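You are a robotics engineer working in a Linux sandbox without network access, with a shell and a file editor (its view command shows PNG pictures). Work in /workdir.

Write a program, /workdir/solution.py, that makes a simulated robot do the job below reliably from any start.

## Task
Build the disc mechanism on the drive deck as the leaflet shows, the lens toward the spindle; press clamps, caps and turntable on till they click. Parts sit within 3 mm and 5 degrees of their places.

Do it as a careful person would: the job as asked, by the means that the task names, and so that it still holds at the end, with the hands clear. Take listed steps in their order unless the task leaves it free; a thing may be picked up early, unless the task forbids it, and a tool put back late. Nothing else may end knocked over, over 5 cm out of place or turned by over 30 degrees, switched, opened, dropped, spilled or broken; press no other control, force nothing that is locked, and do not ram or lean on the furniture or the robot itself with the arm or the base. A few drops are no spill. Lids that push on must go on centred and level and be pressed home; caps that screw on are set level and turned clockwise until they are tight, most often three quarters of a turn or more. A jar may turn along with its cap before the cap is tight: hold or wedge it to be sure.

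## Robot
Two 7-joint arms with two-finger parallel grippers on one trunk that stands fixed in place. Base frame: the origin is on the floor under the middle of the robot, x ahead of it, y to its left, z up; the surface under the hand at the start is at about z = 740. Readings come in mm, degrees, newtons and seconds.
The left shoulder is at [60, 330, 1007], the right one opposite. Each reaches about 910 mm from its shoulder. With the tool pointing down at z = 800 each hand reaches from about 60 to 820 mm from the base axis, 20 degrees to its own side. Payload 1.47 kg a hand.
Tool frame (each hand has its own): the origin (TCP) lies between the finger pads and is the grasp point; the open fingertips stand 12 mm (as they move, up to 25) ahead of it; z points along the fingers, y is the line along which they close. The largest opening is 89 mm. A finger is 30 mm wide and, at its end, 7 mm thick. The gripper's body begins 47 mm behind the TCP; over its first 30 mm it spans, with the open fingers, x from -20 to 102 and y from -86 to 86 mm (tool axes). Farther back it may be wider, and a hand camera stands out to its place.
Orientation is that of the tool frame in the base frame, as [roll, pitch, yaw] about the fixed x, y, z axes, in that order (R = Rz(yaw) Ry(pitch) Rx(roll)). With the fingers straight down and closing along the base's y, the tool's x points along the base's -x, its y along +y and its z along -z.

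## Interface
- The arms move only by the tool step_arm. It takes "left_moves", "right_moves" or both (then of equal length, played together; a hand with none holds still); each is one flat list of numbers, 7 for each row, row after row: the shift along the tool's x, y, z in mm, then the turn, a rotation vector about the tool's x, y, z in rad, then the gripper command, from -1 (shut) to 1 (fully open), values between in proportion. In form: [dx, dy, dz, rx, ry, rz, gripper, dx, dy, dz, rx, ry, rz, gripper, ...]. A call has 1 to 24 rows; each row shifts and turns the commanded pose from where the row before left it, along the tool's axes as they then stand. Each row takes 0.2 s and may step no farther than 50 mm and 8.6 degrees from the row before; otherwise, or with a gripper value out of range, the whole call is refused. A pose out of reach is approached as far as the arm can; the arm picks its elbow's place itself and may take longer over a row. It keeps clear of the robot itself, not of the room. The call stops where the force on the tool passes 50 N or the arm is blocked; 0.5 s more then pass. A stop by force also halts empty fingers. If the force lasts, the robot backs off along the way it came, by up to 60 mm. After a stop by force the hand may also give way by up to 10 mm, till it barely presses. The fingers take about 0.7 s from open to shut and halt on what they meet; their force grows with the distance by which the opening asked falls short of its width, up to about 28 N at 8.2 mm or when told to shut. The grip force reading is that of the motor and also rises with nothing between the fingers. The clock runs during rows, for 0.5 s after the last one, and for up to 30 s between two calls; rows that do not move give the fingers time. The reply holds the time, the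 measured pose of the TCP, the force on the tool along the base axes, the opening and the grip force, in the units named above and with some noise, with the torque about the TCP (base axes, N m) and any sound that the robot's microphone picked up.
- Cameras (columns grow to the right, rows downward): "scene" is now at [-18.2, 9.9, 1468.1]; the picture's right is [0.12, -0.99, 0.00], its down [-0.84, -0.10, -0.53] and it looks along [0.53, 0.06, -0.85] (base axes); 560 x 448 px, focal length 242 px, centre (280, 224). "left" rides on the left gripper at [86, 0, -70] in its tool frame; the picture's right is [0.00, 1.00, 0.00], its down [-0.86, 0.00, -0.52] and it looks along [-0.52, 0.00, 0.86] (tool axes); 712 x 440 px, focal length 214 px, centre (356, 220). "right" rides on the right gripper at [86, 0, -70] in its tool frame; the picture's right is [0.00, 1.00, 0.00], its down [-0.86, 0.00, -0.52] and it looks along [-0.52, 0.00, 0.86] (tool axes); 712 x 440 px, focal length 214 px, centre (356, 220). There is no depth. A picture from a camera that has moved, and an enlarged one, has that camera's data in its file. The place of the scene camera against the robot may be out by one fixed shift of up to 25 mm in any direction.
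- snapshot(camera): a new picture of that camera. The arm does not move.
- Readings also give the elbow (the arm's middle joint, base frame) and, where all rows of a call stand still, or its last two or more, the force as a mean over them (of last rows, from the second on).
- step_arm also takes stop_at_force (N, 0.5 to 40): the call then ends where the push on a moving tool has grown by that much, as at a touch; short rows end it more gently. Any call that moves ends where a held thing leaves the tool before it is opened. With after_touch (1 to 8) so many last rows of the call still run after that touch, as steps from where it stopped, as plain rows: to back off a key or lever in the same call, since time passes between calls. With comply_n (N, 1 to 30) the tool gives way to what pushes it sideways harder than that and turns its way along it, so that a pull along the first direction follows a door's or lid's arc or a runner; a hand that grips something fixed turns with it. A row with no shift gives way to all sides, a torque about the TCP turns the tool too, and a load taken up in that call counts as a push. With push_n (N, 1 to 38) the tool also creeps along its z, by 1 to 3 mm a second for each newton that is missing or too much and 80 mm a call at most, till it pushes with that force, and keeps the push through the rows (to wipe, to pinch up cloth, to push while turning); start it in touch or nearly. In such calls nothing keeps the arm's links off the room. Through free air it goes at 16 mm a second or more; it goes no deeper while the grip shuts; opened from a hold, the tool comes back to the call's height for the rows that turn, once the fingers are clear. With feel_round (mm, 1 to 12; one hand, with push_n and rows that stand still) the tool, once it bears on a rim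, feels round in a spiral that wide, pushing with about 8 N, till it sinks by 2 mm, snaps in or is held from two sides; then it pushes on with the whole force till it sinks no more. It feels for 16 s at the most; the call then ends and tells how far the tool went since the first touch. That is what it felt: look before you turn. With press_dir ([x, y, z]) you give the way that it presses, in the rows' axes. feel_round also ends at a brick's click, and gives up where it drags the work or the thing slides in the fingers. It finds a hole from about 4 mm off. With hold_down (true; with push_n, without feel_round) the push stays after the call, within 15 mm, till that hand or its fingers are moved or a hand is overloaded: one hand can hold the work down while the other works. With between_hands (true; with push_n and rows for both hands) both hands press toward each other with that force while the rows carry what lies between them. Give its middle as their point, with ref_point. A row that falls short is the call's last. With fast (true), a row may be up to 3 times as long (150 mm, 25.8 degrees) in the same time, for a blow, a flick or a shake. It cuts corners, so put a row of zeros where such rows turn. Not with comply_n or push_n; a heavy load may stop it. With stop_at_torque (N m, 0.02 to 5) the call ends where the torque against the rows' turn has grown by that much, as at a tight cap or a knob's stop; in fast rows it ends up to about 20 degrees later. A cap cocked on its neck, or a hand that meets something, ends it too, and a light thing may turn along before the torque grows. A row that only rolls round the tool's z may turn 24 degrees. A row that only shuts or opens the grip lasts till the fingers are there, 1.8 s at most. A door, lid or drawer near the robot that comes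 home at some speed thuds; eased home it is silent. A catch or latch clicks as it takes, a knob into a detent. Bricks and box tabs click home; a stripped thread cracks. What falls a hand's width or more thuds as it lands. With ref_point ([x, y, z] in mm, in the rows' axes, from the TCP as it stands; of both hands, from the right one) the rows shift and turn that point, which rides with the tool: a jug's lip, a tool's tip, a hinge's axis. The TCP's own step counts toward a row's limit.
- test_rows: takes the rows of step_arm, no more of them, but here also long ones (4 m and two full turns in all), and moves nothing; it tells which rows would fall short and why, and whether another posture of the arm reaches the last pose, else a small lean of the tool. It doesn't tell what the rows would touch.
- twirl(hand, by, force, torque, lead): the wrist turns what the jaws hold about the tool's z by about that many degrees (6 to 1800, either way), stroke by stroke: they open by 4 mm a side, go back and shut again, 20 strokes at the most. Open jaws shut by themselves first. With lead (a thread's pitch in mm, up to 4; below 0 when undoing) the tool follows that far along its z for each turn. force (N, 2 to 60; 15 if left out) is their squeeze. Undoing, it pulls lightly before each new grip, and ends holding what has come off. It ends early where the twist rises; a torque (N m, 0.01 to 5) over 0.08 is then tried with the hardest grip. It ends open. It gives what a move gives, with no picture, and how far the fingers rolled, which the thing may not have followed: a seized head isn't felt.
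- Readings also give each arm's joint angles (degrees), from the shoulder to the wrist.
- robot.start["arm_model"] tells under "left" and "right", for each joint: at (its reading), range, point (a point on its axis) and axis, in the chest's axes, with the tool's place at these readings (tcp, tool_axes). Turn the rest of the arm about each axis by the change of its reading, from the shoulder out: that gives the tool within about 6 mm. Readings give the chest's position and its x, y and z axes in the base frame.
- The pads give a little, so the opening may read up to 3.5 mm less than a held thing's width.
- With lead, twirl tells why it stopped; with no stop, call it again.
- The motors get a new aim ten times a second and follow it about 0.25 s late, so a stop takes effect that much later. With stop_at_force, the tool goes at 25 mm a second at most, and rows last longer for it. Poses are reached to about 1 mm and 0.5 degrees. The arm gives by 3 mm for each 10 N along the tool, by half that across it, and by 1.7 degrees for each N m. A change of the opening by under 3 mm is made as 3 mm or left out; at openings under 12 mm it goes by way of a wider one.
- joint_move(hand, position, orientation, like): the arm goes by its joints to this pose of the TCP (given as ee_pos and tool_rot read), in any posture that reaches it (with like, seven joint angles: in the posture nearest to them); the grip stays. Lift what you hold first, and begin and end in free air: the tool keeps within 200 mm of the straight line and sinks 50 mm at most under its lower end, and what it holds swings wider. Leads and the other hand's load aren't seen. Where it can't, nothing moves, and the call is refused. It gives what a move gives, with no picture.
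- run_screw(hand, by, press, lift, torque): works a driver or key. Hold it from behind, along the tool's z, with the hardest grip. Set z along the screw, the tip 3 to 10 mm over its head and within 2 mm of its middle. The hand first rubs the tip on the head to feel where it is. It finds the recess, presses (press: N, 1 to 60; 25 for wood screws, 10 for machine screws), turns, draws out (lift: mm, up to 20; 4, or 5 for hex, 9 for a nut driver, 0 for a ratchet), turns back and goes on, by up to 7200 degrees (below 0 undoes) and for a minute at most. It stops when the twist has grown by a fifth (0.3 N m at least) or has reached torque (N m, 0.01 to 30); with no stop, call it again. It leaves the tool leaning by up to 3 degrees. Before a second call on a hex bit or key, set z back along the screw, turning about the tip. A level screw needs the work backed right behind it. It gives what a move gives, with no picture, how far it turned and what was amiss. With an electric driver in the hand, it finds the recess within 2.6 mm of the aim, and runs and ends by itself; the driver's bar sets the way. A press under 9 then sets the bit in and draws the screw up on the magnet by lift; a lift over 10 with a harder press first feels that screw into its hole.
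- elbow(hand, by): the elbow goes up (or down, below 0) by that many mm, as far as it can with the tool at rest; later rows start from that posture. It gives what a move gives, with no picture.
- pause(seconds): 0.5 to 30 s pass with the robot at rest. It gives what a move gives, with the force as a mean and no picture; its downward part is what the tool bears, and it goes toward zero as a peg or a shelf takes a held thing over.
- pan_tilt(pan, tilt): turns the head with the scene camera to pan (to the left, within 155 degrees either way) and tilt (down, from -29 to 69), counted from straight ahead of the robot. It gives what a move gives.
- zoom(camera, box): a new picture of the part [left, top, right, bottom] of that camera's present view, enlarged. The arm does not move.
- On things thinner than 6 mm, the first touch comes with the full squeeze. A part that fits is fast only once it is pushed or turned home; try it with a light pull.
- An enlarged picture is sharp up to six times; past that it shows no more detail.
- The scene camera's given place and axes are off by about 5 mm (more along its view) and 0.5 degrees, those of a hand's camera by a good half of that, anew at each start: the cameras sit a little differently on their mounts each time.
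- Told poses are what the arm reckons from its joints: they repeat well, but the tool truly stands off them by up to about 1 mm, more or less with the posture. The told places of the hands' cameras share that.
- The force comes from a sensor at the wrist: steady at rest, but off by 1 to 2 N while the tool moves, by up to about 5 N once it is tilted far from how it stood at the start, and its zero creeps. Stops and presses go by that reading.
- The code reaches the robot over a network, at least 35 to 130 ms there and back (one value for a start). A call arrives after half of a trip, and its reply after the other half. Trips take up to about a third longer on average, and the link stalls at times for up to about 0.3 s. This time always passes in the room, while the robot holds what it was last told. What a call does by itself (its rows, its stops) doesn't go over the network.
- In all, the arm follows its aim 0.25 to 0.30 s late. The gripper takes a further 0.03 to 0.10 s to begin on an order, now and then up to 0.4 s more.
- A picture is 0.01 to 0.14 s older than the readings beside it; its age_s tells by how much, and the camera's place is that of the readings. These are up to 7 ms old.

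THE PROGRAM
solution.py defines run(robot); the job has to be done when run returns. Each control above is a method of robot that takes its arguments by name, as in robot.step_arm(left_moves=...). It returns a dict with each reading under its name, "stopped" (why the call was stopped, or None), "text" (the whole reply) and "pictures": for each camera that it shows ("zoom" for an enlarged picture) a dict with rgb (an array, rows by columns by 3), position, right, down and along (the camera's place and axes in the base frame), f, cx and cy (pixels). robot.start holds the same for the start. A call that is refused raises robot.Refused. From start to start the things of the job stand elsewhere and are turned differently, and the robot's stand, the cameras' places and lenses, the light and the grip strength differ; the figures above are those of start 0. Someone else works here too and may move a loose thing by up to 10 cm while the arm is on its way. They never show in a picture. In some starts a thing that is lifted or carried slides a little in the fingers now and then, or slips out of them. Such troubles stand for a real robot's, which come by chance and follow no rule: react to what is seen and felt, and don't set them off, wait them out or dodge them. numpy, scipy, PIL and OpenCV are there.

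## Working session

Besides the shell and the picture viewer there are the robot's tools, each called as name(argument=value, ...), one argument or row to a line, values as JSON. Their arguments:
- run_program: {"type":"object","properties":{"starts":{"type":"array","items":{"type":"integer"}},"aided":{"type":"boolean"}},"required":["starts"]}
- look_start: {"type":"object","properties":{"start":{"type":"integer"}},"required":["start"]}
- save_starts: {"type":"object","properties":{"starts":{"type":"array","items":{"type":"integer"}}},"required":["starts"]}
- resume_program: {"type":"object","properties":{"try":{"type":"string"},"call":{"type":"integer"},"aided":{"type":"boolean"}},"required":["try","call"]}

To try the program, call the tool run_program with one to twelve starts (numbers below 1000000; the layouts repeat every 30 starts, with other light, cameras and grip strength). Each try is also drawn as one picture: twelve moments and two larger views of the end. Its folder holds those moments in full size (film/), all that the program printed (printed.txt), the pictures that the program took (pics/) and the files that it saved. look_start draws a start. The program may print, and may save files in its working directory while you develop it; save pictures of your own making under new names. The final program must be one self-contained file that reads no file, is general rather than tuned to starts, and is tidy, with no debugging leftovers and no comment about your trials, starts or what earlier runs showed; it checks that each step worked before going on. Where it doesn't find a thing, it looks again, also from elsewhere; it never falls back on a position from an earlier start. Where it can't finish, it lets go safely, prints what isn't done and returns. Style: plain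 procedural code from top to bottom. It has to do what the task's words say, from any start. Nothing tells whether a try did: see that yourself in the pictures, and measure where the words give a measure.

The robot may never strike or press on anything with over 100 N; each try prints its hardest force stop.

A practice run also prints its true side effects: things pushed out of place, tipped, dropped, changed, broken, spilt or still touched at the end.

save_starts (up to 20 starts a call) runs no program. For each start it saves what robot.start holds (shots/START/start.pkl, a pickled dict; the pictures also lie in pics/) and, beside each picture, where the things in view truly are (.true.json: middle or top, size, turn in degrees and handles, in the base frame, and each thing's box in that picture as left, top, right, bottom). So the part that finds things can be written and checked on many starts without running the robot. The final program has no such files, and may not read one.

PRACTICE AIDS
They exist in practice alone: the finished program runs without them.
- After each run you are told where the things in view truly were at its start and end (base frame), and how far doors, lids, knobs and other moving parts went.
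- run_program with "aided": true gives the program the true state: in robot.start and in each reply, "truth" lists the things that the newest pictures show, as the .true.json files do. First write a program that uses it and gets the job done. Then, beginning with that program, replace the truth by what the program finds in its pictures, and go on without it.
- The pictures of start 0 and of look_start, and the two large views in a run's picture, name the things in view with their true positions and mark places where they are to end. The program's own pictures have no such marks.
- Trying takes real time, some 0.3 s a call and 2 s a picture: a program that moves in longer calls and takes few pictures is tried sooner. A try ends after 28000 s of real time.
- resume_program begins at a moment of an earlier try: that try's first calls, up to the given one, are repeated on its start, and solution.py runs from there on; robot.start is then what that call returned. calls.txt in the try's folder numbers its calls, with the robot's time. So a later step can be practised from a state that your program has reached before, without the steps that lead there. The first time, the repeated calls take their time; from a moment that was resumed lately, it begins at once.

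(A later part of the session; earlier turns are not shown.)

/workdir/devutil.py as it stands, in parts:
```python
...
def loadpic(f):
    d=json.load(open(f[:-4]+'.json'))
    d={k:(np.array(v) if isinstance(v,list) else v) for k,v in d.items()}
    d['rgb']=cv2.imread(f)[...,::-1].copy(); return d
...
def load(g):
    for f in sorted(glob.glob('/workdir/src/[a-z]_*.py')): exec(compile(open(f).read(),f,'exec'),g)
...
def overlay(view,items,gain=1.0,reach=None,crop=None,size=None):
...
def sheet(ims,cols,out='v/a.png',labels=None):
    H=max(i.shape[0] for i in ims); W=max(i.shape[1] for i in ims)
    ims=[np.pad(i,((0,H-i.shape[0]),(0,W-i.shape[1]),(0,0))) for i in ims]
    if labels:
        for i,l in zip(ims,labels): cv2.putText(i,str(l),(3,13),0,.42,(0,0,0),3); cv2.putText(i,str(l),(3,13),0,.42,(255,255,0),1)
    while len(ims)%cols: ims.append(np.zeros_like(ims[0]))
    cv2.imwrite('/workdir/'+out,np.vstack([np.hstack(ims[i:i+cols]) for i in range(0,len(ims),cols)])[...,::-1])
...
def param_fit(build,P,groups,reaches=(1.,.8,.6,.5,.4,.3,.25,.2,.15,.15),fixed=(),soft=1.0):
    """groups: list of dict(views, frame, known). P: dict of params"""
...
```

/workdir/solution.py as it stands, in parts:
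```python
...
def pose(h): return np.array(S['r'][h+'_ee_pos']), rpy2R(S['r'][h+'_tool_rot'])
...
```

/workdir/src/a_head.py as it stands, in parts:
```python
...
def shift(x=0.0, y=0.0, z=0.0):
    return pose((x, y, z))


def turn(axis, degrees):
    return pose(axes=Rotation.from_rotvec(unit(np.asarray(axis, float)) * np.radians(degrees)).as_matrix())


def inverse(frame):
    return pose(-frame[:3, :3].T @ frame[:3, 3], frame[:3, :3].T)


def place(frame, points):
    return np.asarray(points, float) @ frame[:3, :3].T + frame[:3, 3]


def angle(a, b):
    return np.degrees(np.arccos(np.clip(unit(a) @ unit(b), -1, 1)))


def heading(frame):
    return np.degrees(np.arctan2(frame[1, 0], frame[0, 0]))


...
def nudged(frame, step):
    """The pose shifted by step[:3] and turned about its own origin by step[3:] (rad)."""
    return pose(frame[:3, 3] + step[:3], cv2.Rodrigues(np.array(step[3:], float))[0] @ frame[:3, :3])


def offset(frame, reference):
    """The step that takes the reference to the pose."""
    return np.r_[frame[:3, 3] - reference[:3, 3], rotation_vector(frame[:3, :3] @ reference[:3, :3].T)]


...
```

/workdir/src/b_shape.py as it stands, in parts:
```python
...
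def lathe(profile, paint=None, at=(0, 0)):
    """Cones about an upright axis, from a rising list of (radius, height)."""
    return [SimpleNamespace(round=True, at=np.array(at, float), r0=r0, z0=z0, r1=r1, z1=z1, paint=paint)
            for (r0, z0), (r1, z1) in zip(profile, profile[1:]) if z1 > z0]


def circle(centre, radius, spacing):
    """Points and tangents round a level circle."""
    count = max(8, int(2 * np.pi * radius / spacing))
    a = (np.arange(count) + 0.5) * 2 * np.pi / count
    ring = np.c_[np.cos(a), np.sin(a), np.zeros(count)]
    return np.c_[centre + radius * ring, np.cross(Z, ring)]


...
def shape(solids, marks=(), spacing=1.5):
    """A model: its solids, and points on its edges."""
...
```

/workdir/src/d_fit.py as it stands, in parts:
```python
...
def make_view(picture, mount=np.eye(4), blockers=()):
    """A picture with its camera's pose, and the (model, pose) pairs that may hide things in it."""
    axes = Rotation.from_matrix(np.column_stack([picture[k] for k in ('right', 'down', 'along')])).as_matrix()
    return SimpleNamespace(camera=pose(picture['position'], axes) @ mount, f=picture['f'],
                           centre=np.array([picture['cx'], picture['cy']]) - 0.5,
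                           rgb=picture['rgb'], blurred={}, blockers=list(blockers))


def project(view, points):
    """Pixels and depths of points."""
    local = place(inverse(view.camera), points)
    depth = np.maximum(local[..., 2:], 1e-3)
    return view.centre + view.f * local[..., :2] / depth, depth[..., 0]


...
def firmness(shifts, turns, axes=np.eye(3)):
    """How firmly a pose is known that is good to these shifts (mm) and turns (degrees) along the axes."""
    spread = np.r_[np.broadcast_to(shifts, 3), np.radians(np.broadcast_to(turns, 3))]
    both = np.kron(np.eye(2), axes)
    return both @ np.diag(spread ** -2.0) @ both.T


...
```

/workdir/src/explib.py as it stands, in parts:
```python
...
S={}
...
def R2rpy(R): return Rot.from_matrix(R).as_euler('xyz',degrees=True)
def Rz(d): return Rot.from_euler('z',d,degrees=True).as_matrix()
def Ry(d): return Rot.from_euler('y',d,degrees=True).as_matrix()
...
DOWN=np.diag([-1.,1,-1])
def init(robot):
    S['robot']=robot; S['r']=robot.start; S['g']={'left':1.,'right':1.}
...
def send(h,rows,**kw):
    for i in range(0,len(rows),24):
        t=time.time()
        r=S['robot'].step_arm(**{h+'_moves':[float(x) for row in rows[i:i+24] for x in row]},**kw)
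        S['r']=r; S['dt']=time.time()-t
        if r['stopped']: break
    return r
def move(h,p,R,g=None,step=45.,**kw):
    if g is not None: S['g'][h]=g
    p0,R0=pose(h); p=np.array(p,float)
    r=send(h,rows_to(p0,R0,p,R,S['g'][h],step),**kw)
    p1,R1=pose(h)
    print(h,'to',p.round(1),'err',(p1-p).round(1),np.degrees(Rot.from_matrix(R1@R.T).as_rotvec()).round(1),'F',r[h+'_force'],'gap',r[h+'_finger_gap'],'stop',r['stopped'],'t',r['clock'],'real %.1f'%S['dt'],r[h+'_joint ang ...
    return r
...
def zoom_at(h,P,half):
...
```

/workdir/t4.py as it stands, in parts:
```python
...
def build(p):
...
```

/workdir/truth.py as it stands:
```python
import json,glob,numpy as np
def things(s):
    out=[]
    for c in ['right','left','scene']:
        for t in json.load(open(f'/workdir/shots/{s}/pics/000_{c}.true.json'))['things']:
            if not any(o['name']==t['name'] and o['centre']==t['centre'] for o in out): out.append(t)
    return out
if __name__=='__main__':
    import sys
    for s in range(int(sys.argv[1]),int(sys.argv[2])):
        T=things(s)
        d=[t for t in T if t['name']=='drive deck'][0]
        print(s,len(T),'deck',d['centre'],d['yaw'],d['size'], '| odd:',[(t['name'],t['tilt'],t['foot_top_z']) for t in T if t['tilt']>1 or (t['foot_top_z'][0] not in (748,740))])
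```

View /workdir/v/a.png

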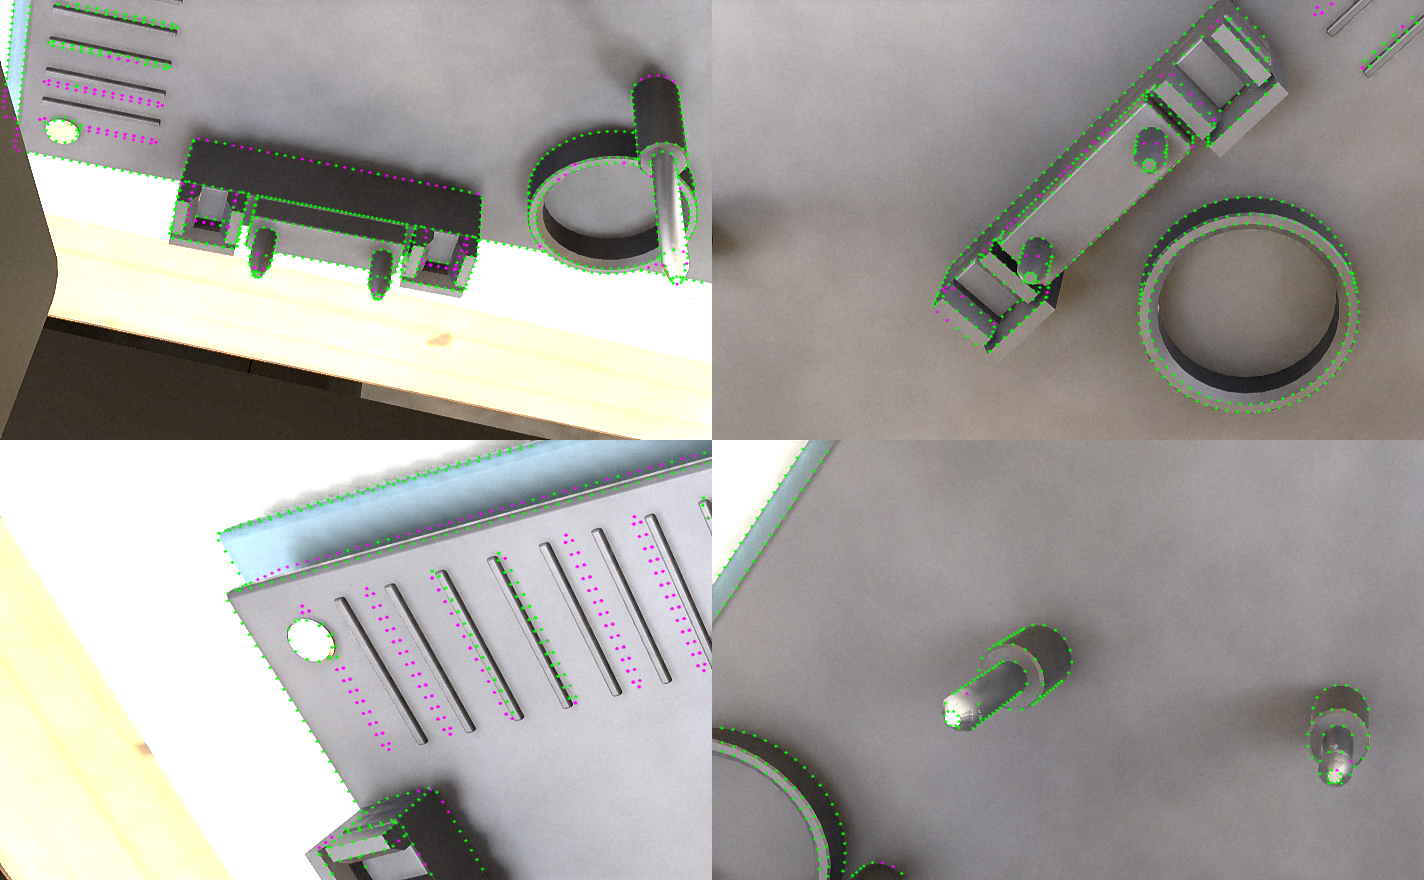

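```bash
cd /workdir
export OMP_NUM_THREADS=1 OPENBLAS_NUM_THREADS=1
cat > t5.py <<'EOF'
from devutil import *
fs=sorted(glob.glob('runs/005_start0/pics/*zoom.png'))[4:]
V=[make_view(loadpic(f)) for f in fs]
ims=[]
def go(name,build,P,vs,F,fixed,pre=(3,2.5,2,1.5,1.2,1,.8),tilt=.3):
    M=build(SimpleNamespace(**P)); groups=[]
    for v in vs:
        k=(F,firmness((5,5,3),(tilt,tilt,5)))
        best=max((fit([v],M,nudged(F,np.array([dx,dy,0,0,0,0])),pre[2:]+(.5,.3),k) for dx in (-3,0,3) for dy in (-3,0,3)),key=lambda r:r[1])
        groups.append(dict(views=[v],frame=best[0],known=k))
    print(name,end=': ')
    P,M=param_fit(build,P,groups,fixed=fixed,reaches=(.7,.6,.5,.4,.3,.25,.2,.2,.15,.15))
    print('    ',[offset(g['frame'],F)[:3].round(1) for g in groups])
    for g in groups: ims.append(overlay(g['views'][0],[(M,g['frame'])],1.2,.2,1.1,350))
go('spindle',lambda p:shape(lathe([(p.R,0),(p.R,p.h-p.c),(p.R-p.c2,p.h)])+lathe([(p.b,p.h),(p.b,p.bh)])+lathe([(p.s,p.bh),(p.s,p.H-p.tl),(p.t,p.H)]),spacing=1),
   dict(R=12,h=14,c=.9,c2=.9,b=3.5,bh=15,s=1.5,H=25,tl=2.5,t=.7),V[0:2],pose([332,-168,748]),('R',))
go('motor',lambda p:shape(lathe([(p.R,0),(p.R,p.h-p.c),(p.R-p.c2,p.h)])+lathe([(p.b,p.h),(p.b,p.H)]),[(0,0,p.H,p.t)],spacing=1),
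   dict(R=12,h=14,c=.9,c2=.9,b=4.1,H=22,t=5.5),V[4:6],pose([425,-299,748]),('R',))
go('pickup',lambda p:shape(box(-p.a,p.a,-p.b,p.b,p.z0,p.H)+box(-p.wa,p.wa,p.w1,p.w2,p.wz0,p.wz)+box(p.l0,p.l1,-p.lw,p.lw,p.H,p.lh)+lathe([(p.r,p.H),(p.r,p.rh)],at=(p.x,0)),[(p.x,0,p.bh,p.br)],spacing=1),
   dict(a=14,b=13.5,z0=0,H=17,wa=10,w1=-25,w2=25,wz0=4,wz=8,l0=3,l1=13,lw=10,lh=17.5,r=5,rh=18.5,x=-5,bh=19,br=3.2),V[2:4],pose([320,-266,748])@turn(Z,180),('a',))
go('clamp',lambda p:shape(box(-p.a,p.a,-p.b,p.b,0,p.h)+box(-p.c,p.c,-p.d,p.d,p.h,p.H),[(0,p.y,0,p.r),(0,-p.y,0,p.r)],spacing=1),
   dict(a=4.5,b=25,h=4,c=4,d=6,H=14,y=10,r=2.2),V[6:8],pose([514,-233,752.5])@turn(Z,129)@turn(Y,-90)@shift(z=-7),('b',),tilt=3)
go('turntable',lambda p:shape(lathe([(p.R,0),(p.R,p.h)])+lathe([(p.b,p.h),(p.b,p.k),(p.b2,p.k),(p.b2,p.k2),(p.t,p.H)]),spacing=1),
   dict(R=14,h=2,b=7,k=11,b2=7.3,k2=12,t=5.3,H=14),V[10:12],pose([290,327,752])@turn(Y,-24)@shift(z=-7),('R','H'),tilt=3)
def gear(p): return shape(lathe([(p.root,0),(p.root,p.h)])+lathe([(p.b,p.h),(p.b,p.H)]),[(0,0,p.H,p.hole),(0,0,p.h,p.R),(0,0,p.h,p.g)],spacing=1)
go('white',gear,dict(R=20,root=18.4,h=4,b=6.5,H=15,hole=2.3,g=15.8),V[12:14],pose([354,262,748]),('R',))
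go('cap',lambda p:shape(lathe([(p.R,0),(p.R,p.h),(p.t,p.H)]),[(0,0,p.g,p.R)],spacing=1),dict(R=6.5,h=11.3,t=5.8,H=12,g=8),V[14:16],pose([436,237,748]),('R',))
go('blue',gear,dict(R=13,root=11.4,h=4,b=6.5,H=15,hole=2.3,g=9.3),V[16:18],pose([508,321,748]),('R',))
go('orange',gear,dict(R=16,root=14.4,h=4,b=6.5,H=15,hole=2.3,g=12.3),V[18:20],pose([502,432,748]),('R',))
go('cream',gear,dict(R=28,root=26.4,h=4,b=6.5,H=15,hole=2.3,g=24),V[20:22],pose([499,245,748]),('R',))
sheet(ims[:16],4)
EOF
time python3 t5.py
```

```text
spindle: R=12.00 h=14.31 c=1.19 c2=1.02 b=3.40 bh=15.64 s=1.50 H=25.27 tl=2.59 t=0.56 | q 0.86
     [array([-2.6,  0.2,  0.7]), array([-2.8,  0.3,  1.1])]
motor: R=12.00 h=13.29 c=1.04 c2=1.00 b=3.56 H=21.36 t=5.13 | q 0.87
     [array([-2.4,  0.4,  1.6]), array([-2.8,  0.8,  1.9])]
pickup: a=14.00 b=14.31 z0=-0.79 H=16.99 wa=10.83 w1=-25.74 w2=25.75 wz0=5.38 wz=8.37 l0=3.70 l1=12.81 lw=10.79 lh=16.77 r=5.28 rh=19.72 x=-5.24 bh=18.63 br=3.25 | q 0.69
     [array([-4.2,  0.1,  5.9]), array([-2.6,  0.3,  4.9])]
clamp: a=4.63 b=25.00 h=3.98 c=4.15 d=5.94 H=13.96 y=10.04 r=2.26 | q 0.90
     [array([-1.6,  1.2, -0.5]), array([-2.9,  1.3,  1.5])]
turntable: R=14.00 h=0.86 b=6.87 k=11.77 b2=7.30 k2=11.77 t=5.39 H=14.00 | q 0.85
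     [array([-1.2, -0. ,  0.2]), array([-1. , -0. ,  0.6])]
white: R=20.00 root=18.49 h=3.72 b=6.27 H=14.06 hole=2.12 g=16.00 | q 0.79
     [array([-3.2, -0.1,  3.9]), array([ 0. , -0.2,  3.8])]
cap: R=6.50 h=10.75 t=6.50 H=10.75 g=8.34 | q 0.96
     [array([-0.3,  0.1, -1.7]), array([-0.7,  0.4, -1.1])]
blue: R=13.00 root=11.57 h=4.04 b=6.20 H=14.26 hole=2.09 g=9.11 | q 0.76
     [array([-4. , -0.7,  5.1]), array([ 0. , -0.7,  5.3])]
orange: R=16.00 root=14.52 h=3.89 b=6.23 H=14.17 hole=2.09 g=12.06 | q 0.78
     [array([-4.7,  0.1,  4.4]), array([-0.9,  0.3,  4.5])]
cream: R=28.00 root=26.50 h=3.75 b=6.30 H=14.16 hole=2.11 g=24.04 | q 0.74
     [array([-2.1, -0.3,  2.6]), array([0. , 0.1, 2.4])]
real	0m6.540s
user	0m5.900s
sys	0m0.496s
```

View /workdir/v/a.png

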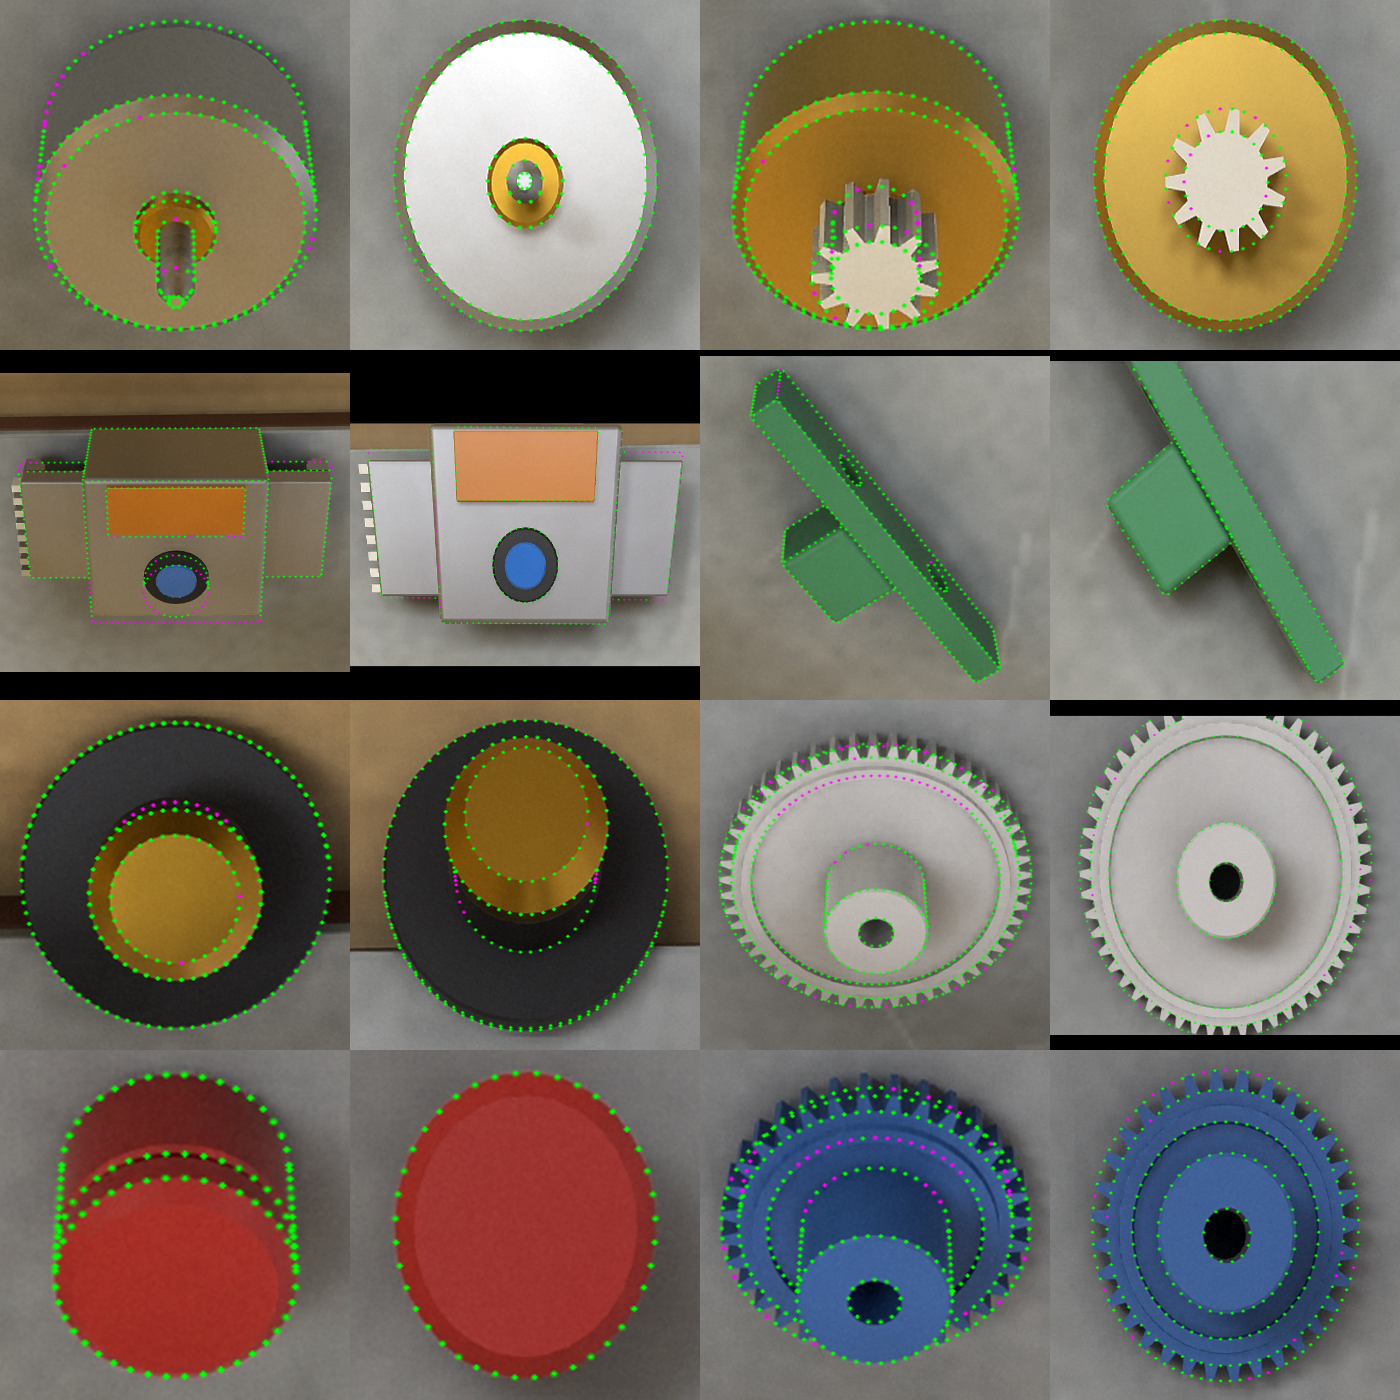

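```bash
cd /workdir
cat src/explib.py | sed "s/    print('zoom real.*//" > solution.py; cat >> solution.py <<'EOF'
def run(robot):
    init(robot)
    h='right'
    def show(tag,p):
        print(tag,(pose(h)[0]-p).round(1),S['r']['right_tool_rot'],S['r']['clock'])
    p=np.array([450.,-100,860]); R=Rz(-90)@DOWN
    r=robot.joint_move(hand='right',position=list(p),orientation=list(R2rpy(R)),like=[30,15,0,115,0,50,-60]); S['r']=r
    print(r['right_joint angles']); show('jm',p)
    for d in ([40,0,0],[0,40,0],[0,0,-20],[0,0,20]):
        p=p+d; send(h,[list(R.T@np.array(d,float))+[0,0,0,1]]); show('move %s'%d,p)
        S['r']=robot.pause(seconds=.5); show('  pause',p)
        send(h,[[0,0,0,0,0,0,1]]); show('  zero',p)
    for d in ([.3,0,0],[.3,0,0],[-.3,0,0],[-.3,0,0],[0,.3,0],[0,.3,0],[0,-.6,0],[0,0,.3],[0,0,-.6]):
        p=p+d; send(h,[list(R.T@np.array(d,float))+[0,0,0,1]]); show('small %s'%d,p)
    for i in range(8):
        send(h,[[0,0,2,0,0,0,1]]); p=p+[0,0,-2]; show('down',p)
    print(robot.test_rows(right_moves=[0,0,-50,0,0,0,1,0,600,0,0,0,0,1]))
    move('right',[420,-40,950],Rz(-90)@DOWN,g=-.7)
    move('left',[420,230,1000],Rz(-90)@Ry(-55)@DOWN)
    o2=[]
    for yaw,g in ((0,-.7),(-90,-.7),(-90,.3)):
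        move('right',[420,-40,950],Rz(yaw)@DOWN,g=g)
        S['r']=robot.pause(seconds=1)
        o2.append(dict(pic=zoom_at('left',[420,-40,1060],150),p=pose('right')[0],R=pose('right')[1],gap=S['r']['right_finger_gap']))
    pickle.dump(o2,open('side.pkl','wb'))
EOF
```

```text
(no output)
```

run_program(
  starts=[0],
  aided=true,
)

```text
start 0: the program ran to its end; ended at 45 s after 42 calls; force stops 0; side effects: none; picture: runs/007_start0/film.png
truly, at the start (base frame, mm): drive deck middle [452.0, -7.0, 777.0], turned -176.0 degrees; silver spindle motor middle [332.0, -168.0, 760.0], turned 139.0 degrees; gold gear motor middle [425.0, -299.0, 759.0], turned -1.0 degrees; gold gear motor middle [495.0, -317.0, 759.0], turned -176.0 degrees; large cream gear middle [499.0, 245.0, 755.0], turned -89.0 degrees; white gear middle [354.0, 262.0, 755.0], turned -66.0 degrees; orange gear middle [502.0, 432.0, 755.0], turned 30.0 degrees; small blue gear middle [508.0, 321.0, 755.0], turned -22.0 degrees; steel guide rail middle [461.0, -164.0, 750.0], turned 29.0 degrees; steel guide rail middle [595.0, -158.0, 750.0], turned -55.0 degrees; laser pickup middle [320.0, -266.0, 757.0], turned -180.0 degrees; red gear cap middle [420.0, 493.0, 746.0], turned 26.0 degrees; red gear cap middle [436.0, 237.0, 754.0], turned 11.0 degrees; green rail clamp middle [514.0, -233.0, 752.0], turned 129.0 degrees; green rail clamp middle [491.0, -281.0, 752.0], turned 117.0 degrees; black turntable middle [290.0, 327.0, 752.0], turned 64.0 degrees
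truly, at the end (base frame, mm): drive deck middle [452.0, -7.0, 777.0], turned -176.0 degrees; silver spindle motor middle [332.0, -168.0, 760.0], turned 139.0 degrees; gold gear motor middle [425.0, -299.0, 759.0], turned -1.0 degrees; gold gear motor middle [495.0, -317.0, 759.0], turned -176.0 degrees; large cream gear middle [499.0, 245.0, 755.0], turned -89.0 degrees; white gear middle [354.0, 262.0, 755.0], turned -66.0 degrees; orange gear middle [502.0, 432.0, 755.0], turned 30.0 degrees; small blue gear middle [508.0, 321.0, 755.0], turned -22.0 degrees; steel guide rail middle [461.0, -164.0, 750.0], turned 29.0 degrees; steel guide rail middle [595.0, -158.0, 750.0], turned -55.0 degrees; laser pickup middle [320.0, -266.0, 757.0], turned -180.0 degrees; red gear cap middle [420.0, 493.0, 746.0], turned 26.0 degrees; red gear cap middle [436.0, 237.0, 754.0], turned 11.0 degrees; green rail clamp middle [514.0, -233.0, 752.0], turned 129.0 degrees; green rail clamp middle [491.0, -281.0, 752.0], turned 117.0 degrees; black turntable middle [290.0, 327.0, 752.0], turned 64.0 degrees
55.0], 'size': [56.0, 56.0, 15.0], 'yaw': -89.0, 'tilt': 0, 'foot_top_z': [748.0, 763.0]}, {'name': 'white gear', 'centre': [354.0, 262.0, 755.0], 'size': [40.0, 40.0, 15.0], 'yaw': -66.0, 'tilt': 0, 'foot_top_z': [748.0, 763.0]}, {'name': 'orange gear', 'centre': [502.0, 432.0, 755.0], 'size': [32.0, 32.0, 15.0], 'yaw': 30.0, 'tilt': 0, 'foot_top_z': [748.0, 763.0]}, {'name': 'small blue gear', 'centre': [508.0, 321.0, 755.0], 'size': [26.0, 26.0, 15.0], 'yaw': -22.0, 'tilt': 0, 'foot_top_z': [748.0, 763.0]}, {'name': 'steel guide rail', 'centre': [461.0, -164.0, 750.0], 'size': [75.0, 4.0, 4.0], 'yaw': 29.0, 'tilt': 0, 'foot_top_z': [748.0, 752.0]}, {'name': 'steel guide rail',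 'centre': [595.0, -158.0, 750.0], 'size': [75.0, 4.0, 4.0], 'yaw': -55.0, 'tilt': 0, 'foot_top_z': [748.0, 752.0]}, {'name': 'laser pickup', 'centre': [320.0, -266.0, 757.0], 'size': [28.0, 52.0, 19.0], 'yaw': -180.0, 'tilt': 0, 'foot_top_z': [748.0, 767.0]}, {'name': 'red gear cap', 'centre': [420.0, 493.0, 746.0], 'size': [13.0, 13.0, 12.0], 'yaw': 26.0, 'tilt': 0, 'foot_top_z': [740.0, 752.0]}, {'name': 'red gear cap', 'centre': [436.0, 237.0, 754.0], 'size': [13.0, 13.0, 12.0], 'yaw': 11.0, 'tilt': 0, 'foot_top_z': [748.0, 760.0]}, {'name': 'green rail clamp', 'centre': [514.0, -233.0, 752.0], 'size': [9.0, 50.0, 14.0], 'yaw': 129.0, 'tilt': 90, 'foot_top_z': [748.0, 757.0]}, {'name': 'green rail clamp', 'centre': [491.0, -281.0, 752.0], 'size': [9.0, 50.0, 14.0], 'yaw': 117.0, 'tilt': 90, 'foot_top_z': [748.0, 757.0]}, {'name': 'black turntable', 'centre': [290.0, 327.0, 752.0], 'size': [28.0, 28.0, 14.0], 'yaw': 64.0, 'tilt': 24, 'foot_top_z': [738.0, 766.0]}], 'pictures': {}}
right to [420. -40. 950.] err [-0.2  0.   0.5] [ 0.  -0.1  0.2] F [0.0, -0.5, 0.0] gap 12.9 stop None t 29.6 real 0.7 [32.5, -0.5, 6.3, 120.3, 0.0, 60.1, -51.4]
left to [ 420.  230. 1000.] err [-0.2  0.3  0.2] [-0.1 -0.1 -0. ] F [0.5, -0.5, -0.2] gap 88.8 stop None t 32.9 real 1.7 [-33.2, -14.5, 17.0, 137.4, 56.0, 85.0, 52.1]
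right to [420. -40. 950.] err [ 0.2 -0.4  0.3] [0.1 0.  0.1] F [-0.2, -0.5, -0.1] gap 12.9 stop None t 35.9 real 1.7 [31.9, -0.4, 6.9, 120.2, 0.1, 60.1, -141.5]
right to [420. -40. 950.] err [-0.1 -0.1  0. ] [-0.1  0.2 -0.1] F [-0.1, -0.4, 0.0] gap 12.9 stop None t 40.8 real 1.6 [30.8, -0.2, 8.0, 120.0, 0.1, 60.4, -51.1]
right to [420. -40. 950.] err [ 0.1 -0.2 -0.2] [-0.1  0.  -0.4] F [-0.4, -0.2, 0.0] gap 57.7 stop None t 43.3 real 0.5 [30.8, -0.3, 8.0, 120.1, 0.0, 60.2, -50.7]
```

```bash
cd /workdir; head -33 runs/007_start0/printed.txt | cut -c1-420; cat > t6.py <<'EOF'
from devutil import *
o=pickle.load(open('runs/007_start0/side.pkl','rb'))
def plane(v,T,a,b,ra,rb,s,grid=10):
    A,B=np.meshgrid(np.arange(ra[0],ra[1],1/s)+.5/s,np.arange(rb[0],rb[1],1/s)+.5/s)
    uv=project(v,place(T,A[...,None]*a+B[...,None]*b))[0].astype('f4')
    im=cv2.remap(v.rgb,uv,None,cv2.INTER_LINEAR)
    for x in range(ra[0],ra[1],grid):
        for y in range(rb[0],rb[1],grid): cv2.circle(im,(int((x-ra[0])*s),int((y-rb[0])*s)),1,(255,0,0),-1)
        if x%20==0: cv2.putText(im,str(x),(int((x-ra[0])*s)-8,im.shape[0]-3),0,.33,(0,0,255),1)
    for y in range(rb[0],rb[1],20): cv2.putText(im,str(y),(0,int((y-rb[0])*s)+4),0,.33,(0,0,255),1)
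    return im
ims=[plane(make_view(x['pic']),pose(x['p'],x['R']),a,Z,r,(-240,40),2.2) for x,a,r in zip(o,(X,Y,Y),((-80,130),(-100,110),(-100,110)))]
sheet(ims,3)
EOF
python3 t6.py
```

```text
[28.7, 5.5, 1.8, 129.5, -0.1, 45.1, -59.2]
jm [ 0.2  0.2 -0.5] [-179.9, -0.1, 89.8] 2.4
move [40, 0, 0] [0.3 0.2 0. ] [-179.8, -0.1, 90.0] 3.3
  pause [ 0.2  0.  -0.1] [180.0, -0.1, 89.9] 4.4
  zero [ 0.3  0.  -0.1] [180.0, -0.1, 89.9] 5.2
move [0, 40, 0] [0.3 0.1 0. ] [180.0, 0.0, 89.8] 6.2
  pause [-0.3  0.  -0.1] [-180.0, -0.1, 89.9] 7.2
  zero [-0.3  0.  -0.1] [-180.0, -0.1, 89.9] 8.1
move [0, 0, -20] [0.1 0.  0.2] [-179.9, 0.0, 89.9] 8.9
  pause [-0.1 -0.5  0.3] [-180.0, -0.1, 89.9] 10.0
  zero [-0.1 -0.5  0.2] [-180.0, -0.1, 89.9] 10.9
move [0, 0, 20] [-0.3  0.4  0.1] [-180.0, -0.1, 89.9] 11.8
  pause [-0.2  0.4  0.1] [-180.0, -0.1, 89.9] 12.8
  zero [-0.2  0.4  0.1] [-180.0, -0.1, 89.9] 13.7
small [0.3, 0, 0] [-0.5  0.4  0.1] [-180.0, -0.1, 89.9] 14.5
small [0.3, 0, 0] [0.1 0.6 0.2] [-180.0, -0.1, 89.9] 15.4
small [-0.3, 0, 0] [0.3 0.6 0.2] [-180.0, -0.1, 89.9] 16.2
small [-0.3, 0, 0] [-0.4  0.5  0.2] [-180.0, -0.1, 89.9] 17.1
small [0, 0.3, 0] [-0.3  0.   0.1] [-180.0, -0.1, 89.9] 17.9
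small [0, 0.3, 0] [-0.3 -0.3  0.1] [-180.0, -0.1, 89.9] 18.8
small [0, -0.6, 0] [-0.3  0.3  0.1] [-180.0, -0.1, 89.9] 19.6
small [0, 0, 0.3] [-0.3  0.3 -0.2] [-180.0, -0.1, 89.9] 20.5
small [0, 0, -0.6] [-0.3  0.3  0.4] [-180.0, -0.1, 89.9] 21.3
down [-0.1  0.2  0.3] [-179.9, -0.1, 89.9] 22.2
down [-0.3  0.2  0.1] [-179.9, -0.1, 89.9] 23.0
down [-0.4  0.1  0. ] [-179.9, -0.1, 89.9] 23.9
down [-0.6  0.2 -0.1] [-179.9, -0.1, 89.9] 24.7
down [-0.6  0.1  0. ] [-179.9, -0.1, 89.9] 25.6
down [-0.7  0.2 -0.2] [-179.9, 0.0, 89.9] 26.4
down [-0.6  0.  -0.2] [-179.9, 0.0, 89.9] 27.3
down [-0.4  0.  -0.3] [-179.9, 0.0, 89.9] 28.1
{'stopped': None, 'text': 'right hand would fall short: row 2 (row 2: the arm is stretched; short by 372.0 mm and 0.0 degrees; no clear posture reaches the last pose from here)', 'right hand would fall short': 'row 2 (row 2: the arm is stretched; short by 372.0 mm and 0.0 degrees; no clear posture reaches the last pose from here)', 'truth': [{'name': 'drive deck', 'centre': [452.0, -7.0, 777.0], 'size': [224.0, 144.0
right to [420. -40. 950.] err [-0.2  0.   0.5] [ 0.  -0.1  0.2] F [0.0, -0.5, 0.0] gap 12.9 stop None t 29.6 real 0.7 [32.5, -0.5, 6.3, 120.3, 0.0, 60.1, -51.4]
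```

View /workdir/v/a.png

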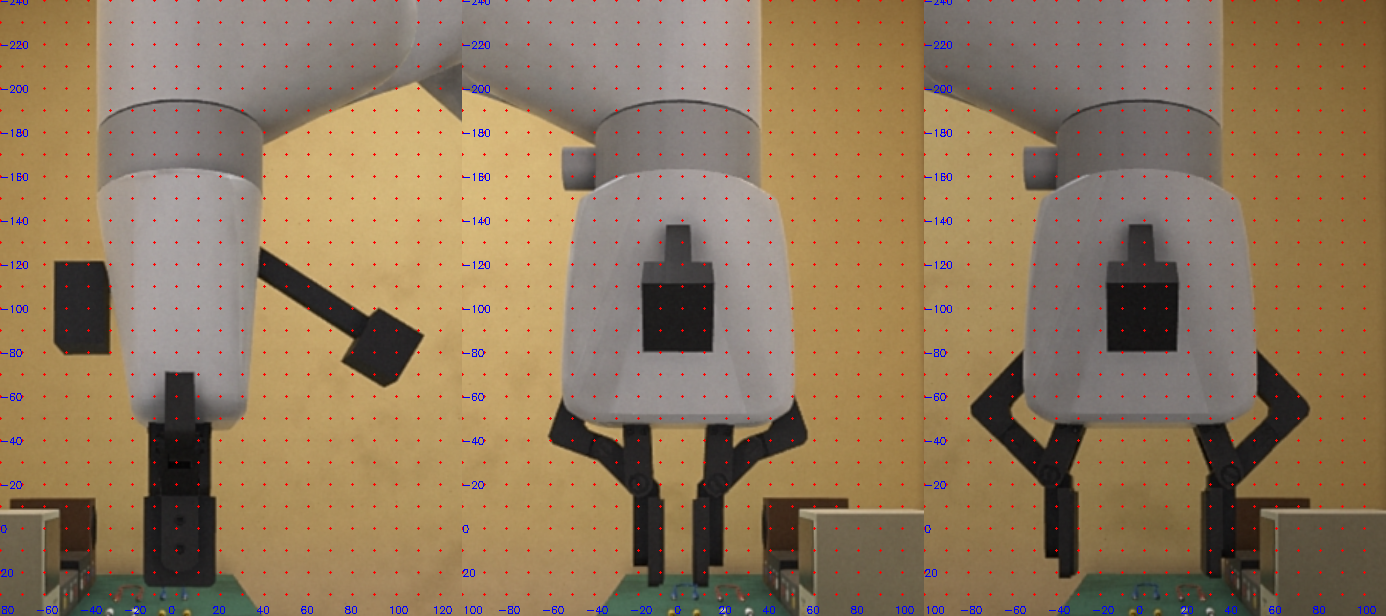

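```bash
cd /workdir
export OMP_NUM_THREADS=1 OPENBLAS_NUM_THREADS=1
cat > t7.py <<'EOF'
from devutil import *
from truth import things
def ortho(v,F,xr,yr,res,z=0):
    A,B=np.meshgrid(np.arange(*xr,res),np.arange(*yr,res))
    P=place(F,np.stack([A,B,np.full_like(A,z)],-1)); uv,d=project(v,P); uv[d<1]=-99
    return cv2.remap(v.rgb,uv.astype('f4'),None,cv2.INTER_LINEAR)
ims=[]; MATS={}
for s in range(20):
    d=pickle.load(open(f'shots/{s}/start.pkl','rb'))
    vs=[make_view(d['pictures'][c]) for c in ('left','right')]
    o=ortho(vs[1],pose([0,0,748]),(150.,900.),(-700.,700.),4.).astype('f4')
    o2=ortho(vs[0],pose([0,0,748]),(150.,900.),(-700.,700.),4.).astype('f4')
    sc=0
    for q in (o,o2):
        g=((q.max(2)-q.min(2))<.27*q.max(2))&(q.mean(2)>85); sc=sc+np.where(q.sum(2)>0,g*2.-1,0)
    best=(-1e9,)
    for a in range(-25,26):
        k=np.zeros((241,121),'f4'); cv2.fillPoly(k,[np.int32(cv2.boxPoints(((60,120),(78+10,190+10),a)))],-1); cv2.fillPoly(k,[np.int32(cv2.boxPoints(((60,120),(78,190),a)))],1)
        r=cv2.filter2D(sc.astype('f4'),-1,k,borderType=cv2.BORDER_CONSTANT); i=np.unravel_index(r.argmax(),r.shape)
        best=max(best,(r.max(),a,150+4*i[1],-700+4*i[0]))
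    F=pose([best[2],best[3],748])@turn(Z,best[1])
    g=[dict(views=vs,frame=F,known=(F,firmness((30,30,.01),(.001,.001,5))))]
    print(s,end=' ')
    P,M=param_fit(lambda p:shape(box(-p.a,p.a,-p.b,p.b,-.2,0),spacing=6),dict(a=156,b=380),g,reaches=(12,10,8,6,4,3,2,2),soft=.1)
    F=g[0]['frame']; MATS[s]=F
    pp=place(inverse(F),[t['centre'] for t in things(s)])
    print('   ',F[:2,3].round(),round(heading(F),1),'parts',pp[1:].min(0)[:2].round(),pp[1:].max(0)[:2].round(),'deck',pp[0,:2].round())
    ims.append(ortho(vs[1],F,(-240.,420.),(-560.,560.),2.5).transpose(1,0,2)[::-1,::-1])
pickle.dump(MATS,open('v/mats.pkl','wb'))
sheet(ims[:12],3,labels=range(20))
EOF
python3 t7.py | paste - - | cut -c1-150
```

```text
0 a=160.13 b=379.38 | q 0.77	    [461.  54.] 0.7 parts [-167. -371.] [132. 439.] deck [ -9. -61.]
1 a=159.61 b=381.68 | q 0.77	    [575.  12.] 14.1 parts [-153. -400.] [117. 453.] deck [-33.  34.]
2 a=159.69 b=382.69 | q 0.71	    [489.  12.] 11.3 parts [-168. -385.] [111. 389.] deck [94. 19.]
3 a=160.34 b=381.09 | q 0.80	    [484. 136.] 12.4 parts [-171. -378.] [ 84. 450.] deck [16. 48.]
4 a=161.22 b=377.81 | q 0.65	    [469.  57.] 3.7 parts [-137. -363.] [ 86. 373.] deck [15. 37.]
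5 a=159.25 b=378.20 | q 0.86	    [586. -71.] -4.5 parts [-180. -389.] [106. 448.] deck [25.  1.]
6 a=159.04 b=379.06 | q 0.85	    [431.  66.] -3.5 parts [-151. -367.] [125. 406.] deck [ 47. -39.]
7 a=159.72 b=378.71 | q 0.75	    [493.  49.] 2.2 parts [-170. -386.] [138. 391.] deck [ 32. -13.]
8 a=158.14 b=377.23 | q 0.60	    [431.  60.] -2.7 parts [-192. -368.] [106. 377.] deck [ 2. 78.]
9 a=157.86 b=378.49 | q 0.67	    [485. -31.] -8.5 parts [-159. -374.] [ 86. 407.] deck [22. 35.]
10 a=160.10 b=380.77 | q 0.90	    [479. -39.] -6.7 parts [-170. -366.] [173. 432.] deck [-11. -12.]
11 a=159.27 b=379.48 | q 0.73	    [583. -75.] -5.1 parts [-165. -358.] [105. 450.] deck [35. 64.]
12 a=160.37 b=378.17 | q 0.87	    [430.  31.] 4.6 parts [-150. -367.] [110. 428.] deck [-28.  -5.]
13 a=162.00 b=383.14 | q 0.86	    [ 485. -117.] -14.8 parts [-169. -375.] [121. 429.] deck [50. 45.]
14 a=158.23 b=381.67 | q 0.69	    [545. -53.] 2.1 parts [-163. -390.] [114. 403.] deck [-48. 122.]
15 a=158.26 b=376.83 | q 0.78	    [506.  27.] 13.6 parts [-175. -393.] [146. 431.] deck [ 62. -72.]
16 a=159.07 b=378.37 | q 0.80	    [486. -44.] 8.1 parts [-157. -409.] [142. 444.] deck [-60.  20.]
17 a=159.89 b=379.48 | q 0.61	    [571. -59.] 0.8 parts [-137. -360.] [121. 453.] deck [13. 18.]
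18 a=160.68 b=381.03 | q 0.77	    [612. -63.] -8.6 parts [-161. -393.] [132. 425.] deck [-43.  -2.]
19 a=160.81 b=378.56 | q 0.86	    [ 499. -107.] -2.0 parts [-142. -373.] [119. 445.] deck [-36.  21.]
```

View /workdir/v/a.png

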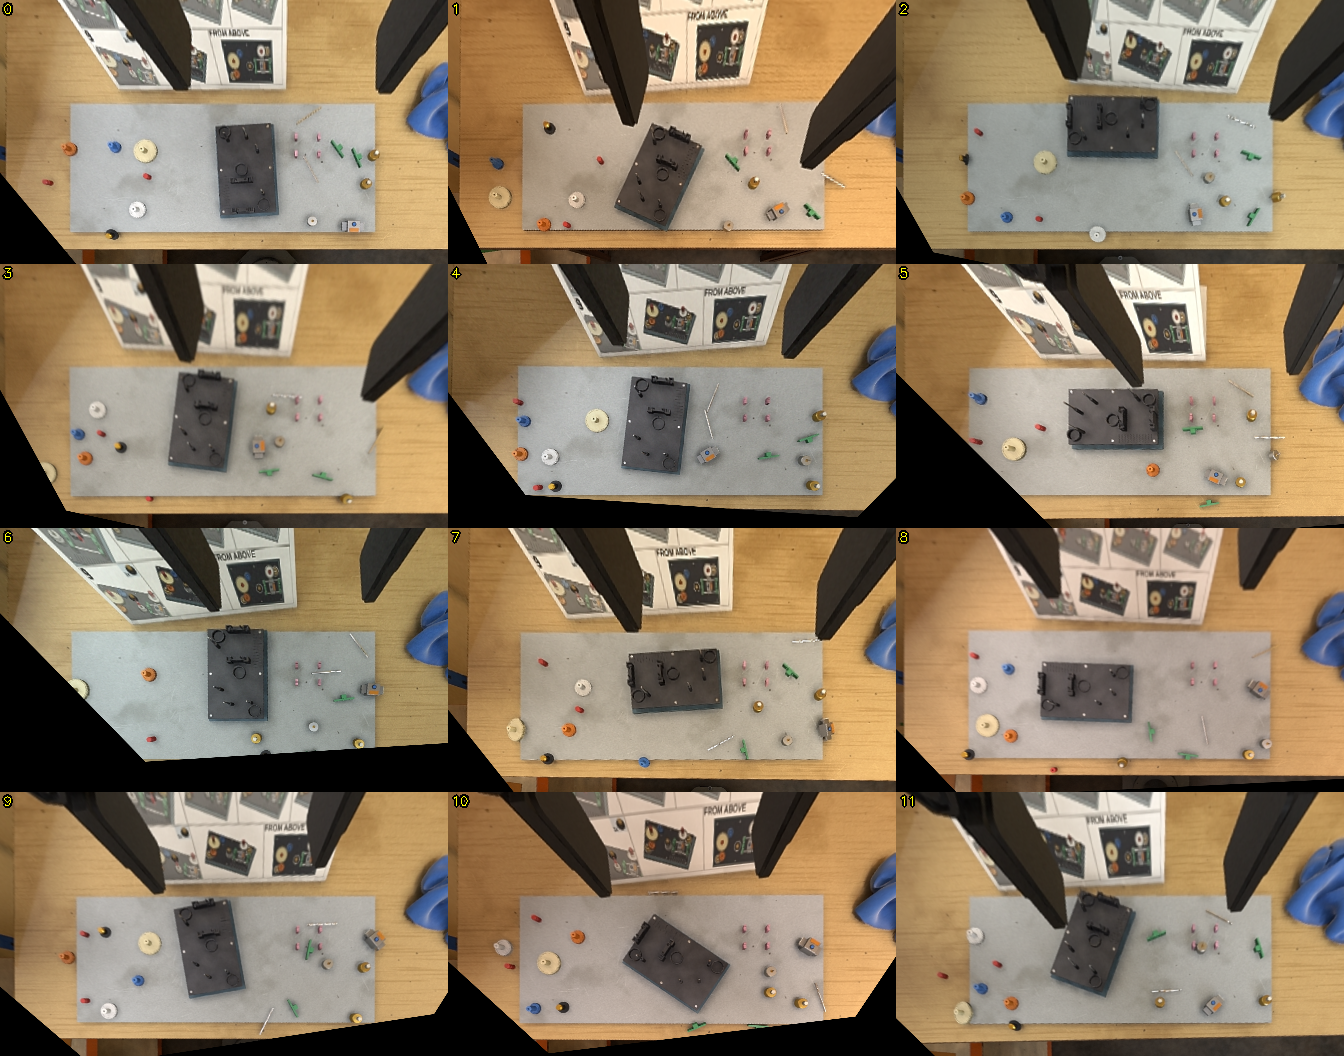

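```bash
cd /workdir; export OMP_NUM_THREADS=1 OPENBLAS_NUM_THREADS=1
cat > t8.py <<'EOF'
from devutil import *
a=make_view(loadpic('runs/004_start0/pics/002_right.png')); b=make_view(loadpic('runs/005_start0/pics/002_right.png'))
side=[make_view(x['pic']) for x in pickle.load(open('runs/006_start0/side.pkl','rb'))][-1]
V=[make_view(v['pic']) for v in pickle.load(open('v/deckviews.pkl','rb'))]
d=pickle.load(open('shots/0/start.pkl','rb')); vs=[make_view(d['pictures'][c]) for c in ('left','right')]
views=[a,b,side,V[0],V[11],V[55]]+vs
best=[]
for lean in (20,25,30,35,40):
  for H in (280,300,330):
    F=pose([660,100,742])@turn(Z,1)@turn(Y,lean)
    M=shape(box(0,3,-195,195,0,H),spacing=8)
    f,s=fit(views,M,F,(20,15,10,8,6,4,3)); best.append((s,lean,H,f))
s,lean,H,F=max(best,key=lambda t:t[0]); print(s,lean,H)
g=[dict(views=views,frame=F,known=(F,firmness(50,10)))]
P,M=param_fit(lambda p:shape(box(0,3,-p.w,p.w,0,p.H),spacing=8),dict(w=195,H=H),g,reaches=(12,10,8,6,4,3,2,2),soft=.1)
F=g[0]['frame']; print(F.round(3),angle(F[:3,2],Z))
MAT=pose([462,55,748])@turn(Z,.8)
z=make_view(loadpic('runs/003_start0/pics/005_zoom.png'))
def stands(p):
    return shape(sum([box(x-p.a,x+p.a,y-p.b,y+p.b,0,p.h) for x in (p.x0,p.x1) for y in (p.y0,p.y1)],[]),spacing=1.5)
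vv=[z,make_view(loadpic('runs/003_start0/pics/003_zoom.png')),V[0],V[11],V[22],V[33],V[44],V[55]]
g2=[dict(views=vv,frame=MAT,known=(MAT,firmness(.01,.001)))]
P,M2=param_fit(stands,dict(a=7,b=3,h=12,x0=35,x1=75,y0=-180,y1=-238),g2,reaches=(4,3,3,2,2,1.5,1,1,.7,.7),soft=.1)
sheet([overlay(v,[(M,F)]) for v in (a,side)]+[overlay(v,[(M2,MAT)]) for v in vv[:2]],2)
EOF
python3 t8.py
```

```text
0.6941288424558176 30 300
w=200.71 H=295.68 | q 0.63
[[ 8.64000e-01 -2.10000e-02  5.03000e-01  6.57312e+02]
 [ 1.90000e-02  1.00000e+00  8.00000e-03  1.01080e+02]
 [-5.03000e-01  3.00000e-03  8.64000e-01  7.46094e+02]
 [ 0.00000e+00  0.00000e+00  0.00000e+00  1.00000e+00]] 30.197788409772002
a=6.85 b=3.00 h=10.37 x0=30.16 x1=71.74 y0=-181.82 y1=-238.05 | q 0.68
```

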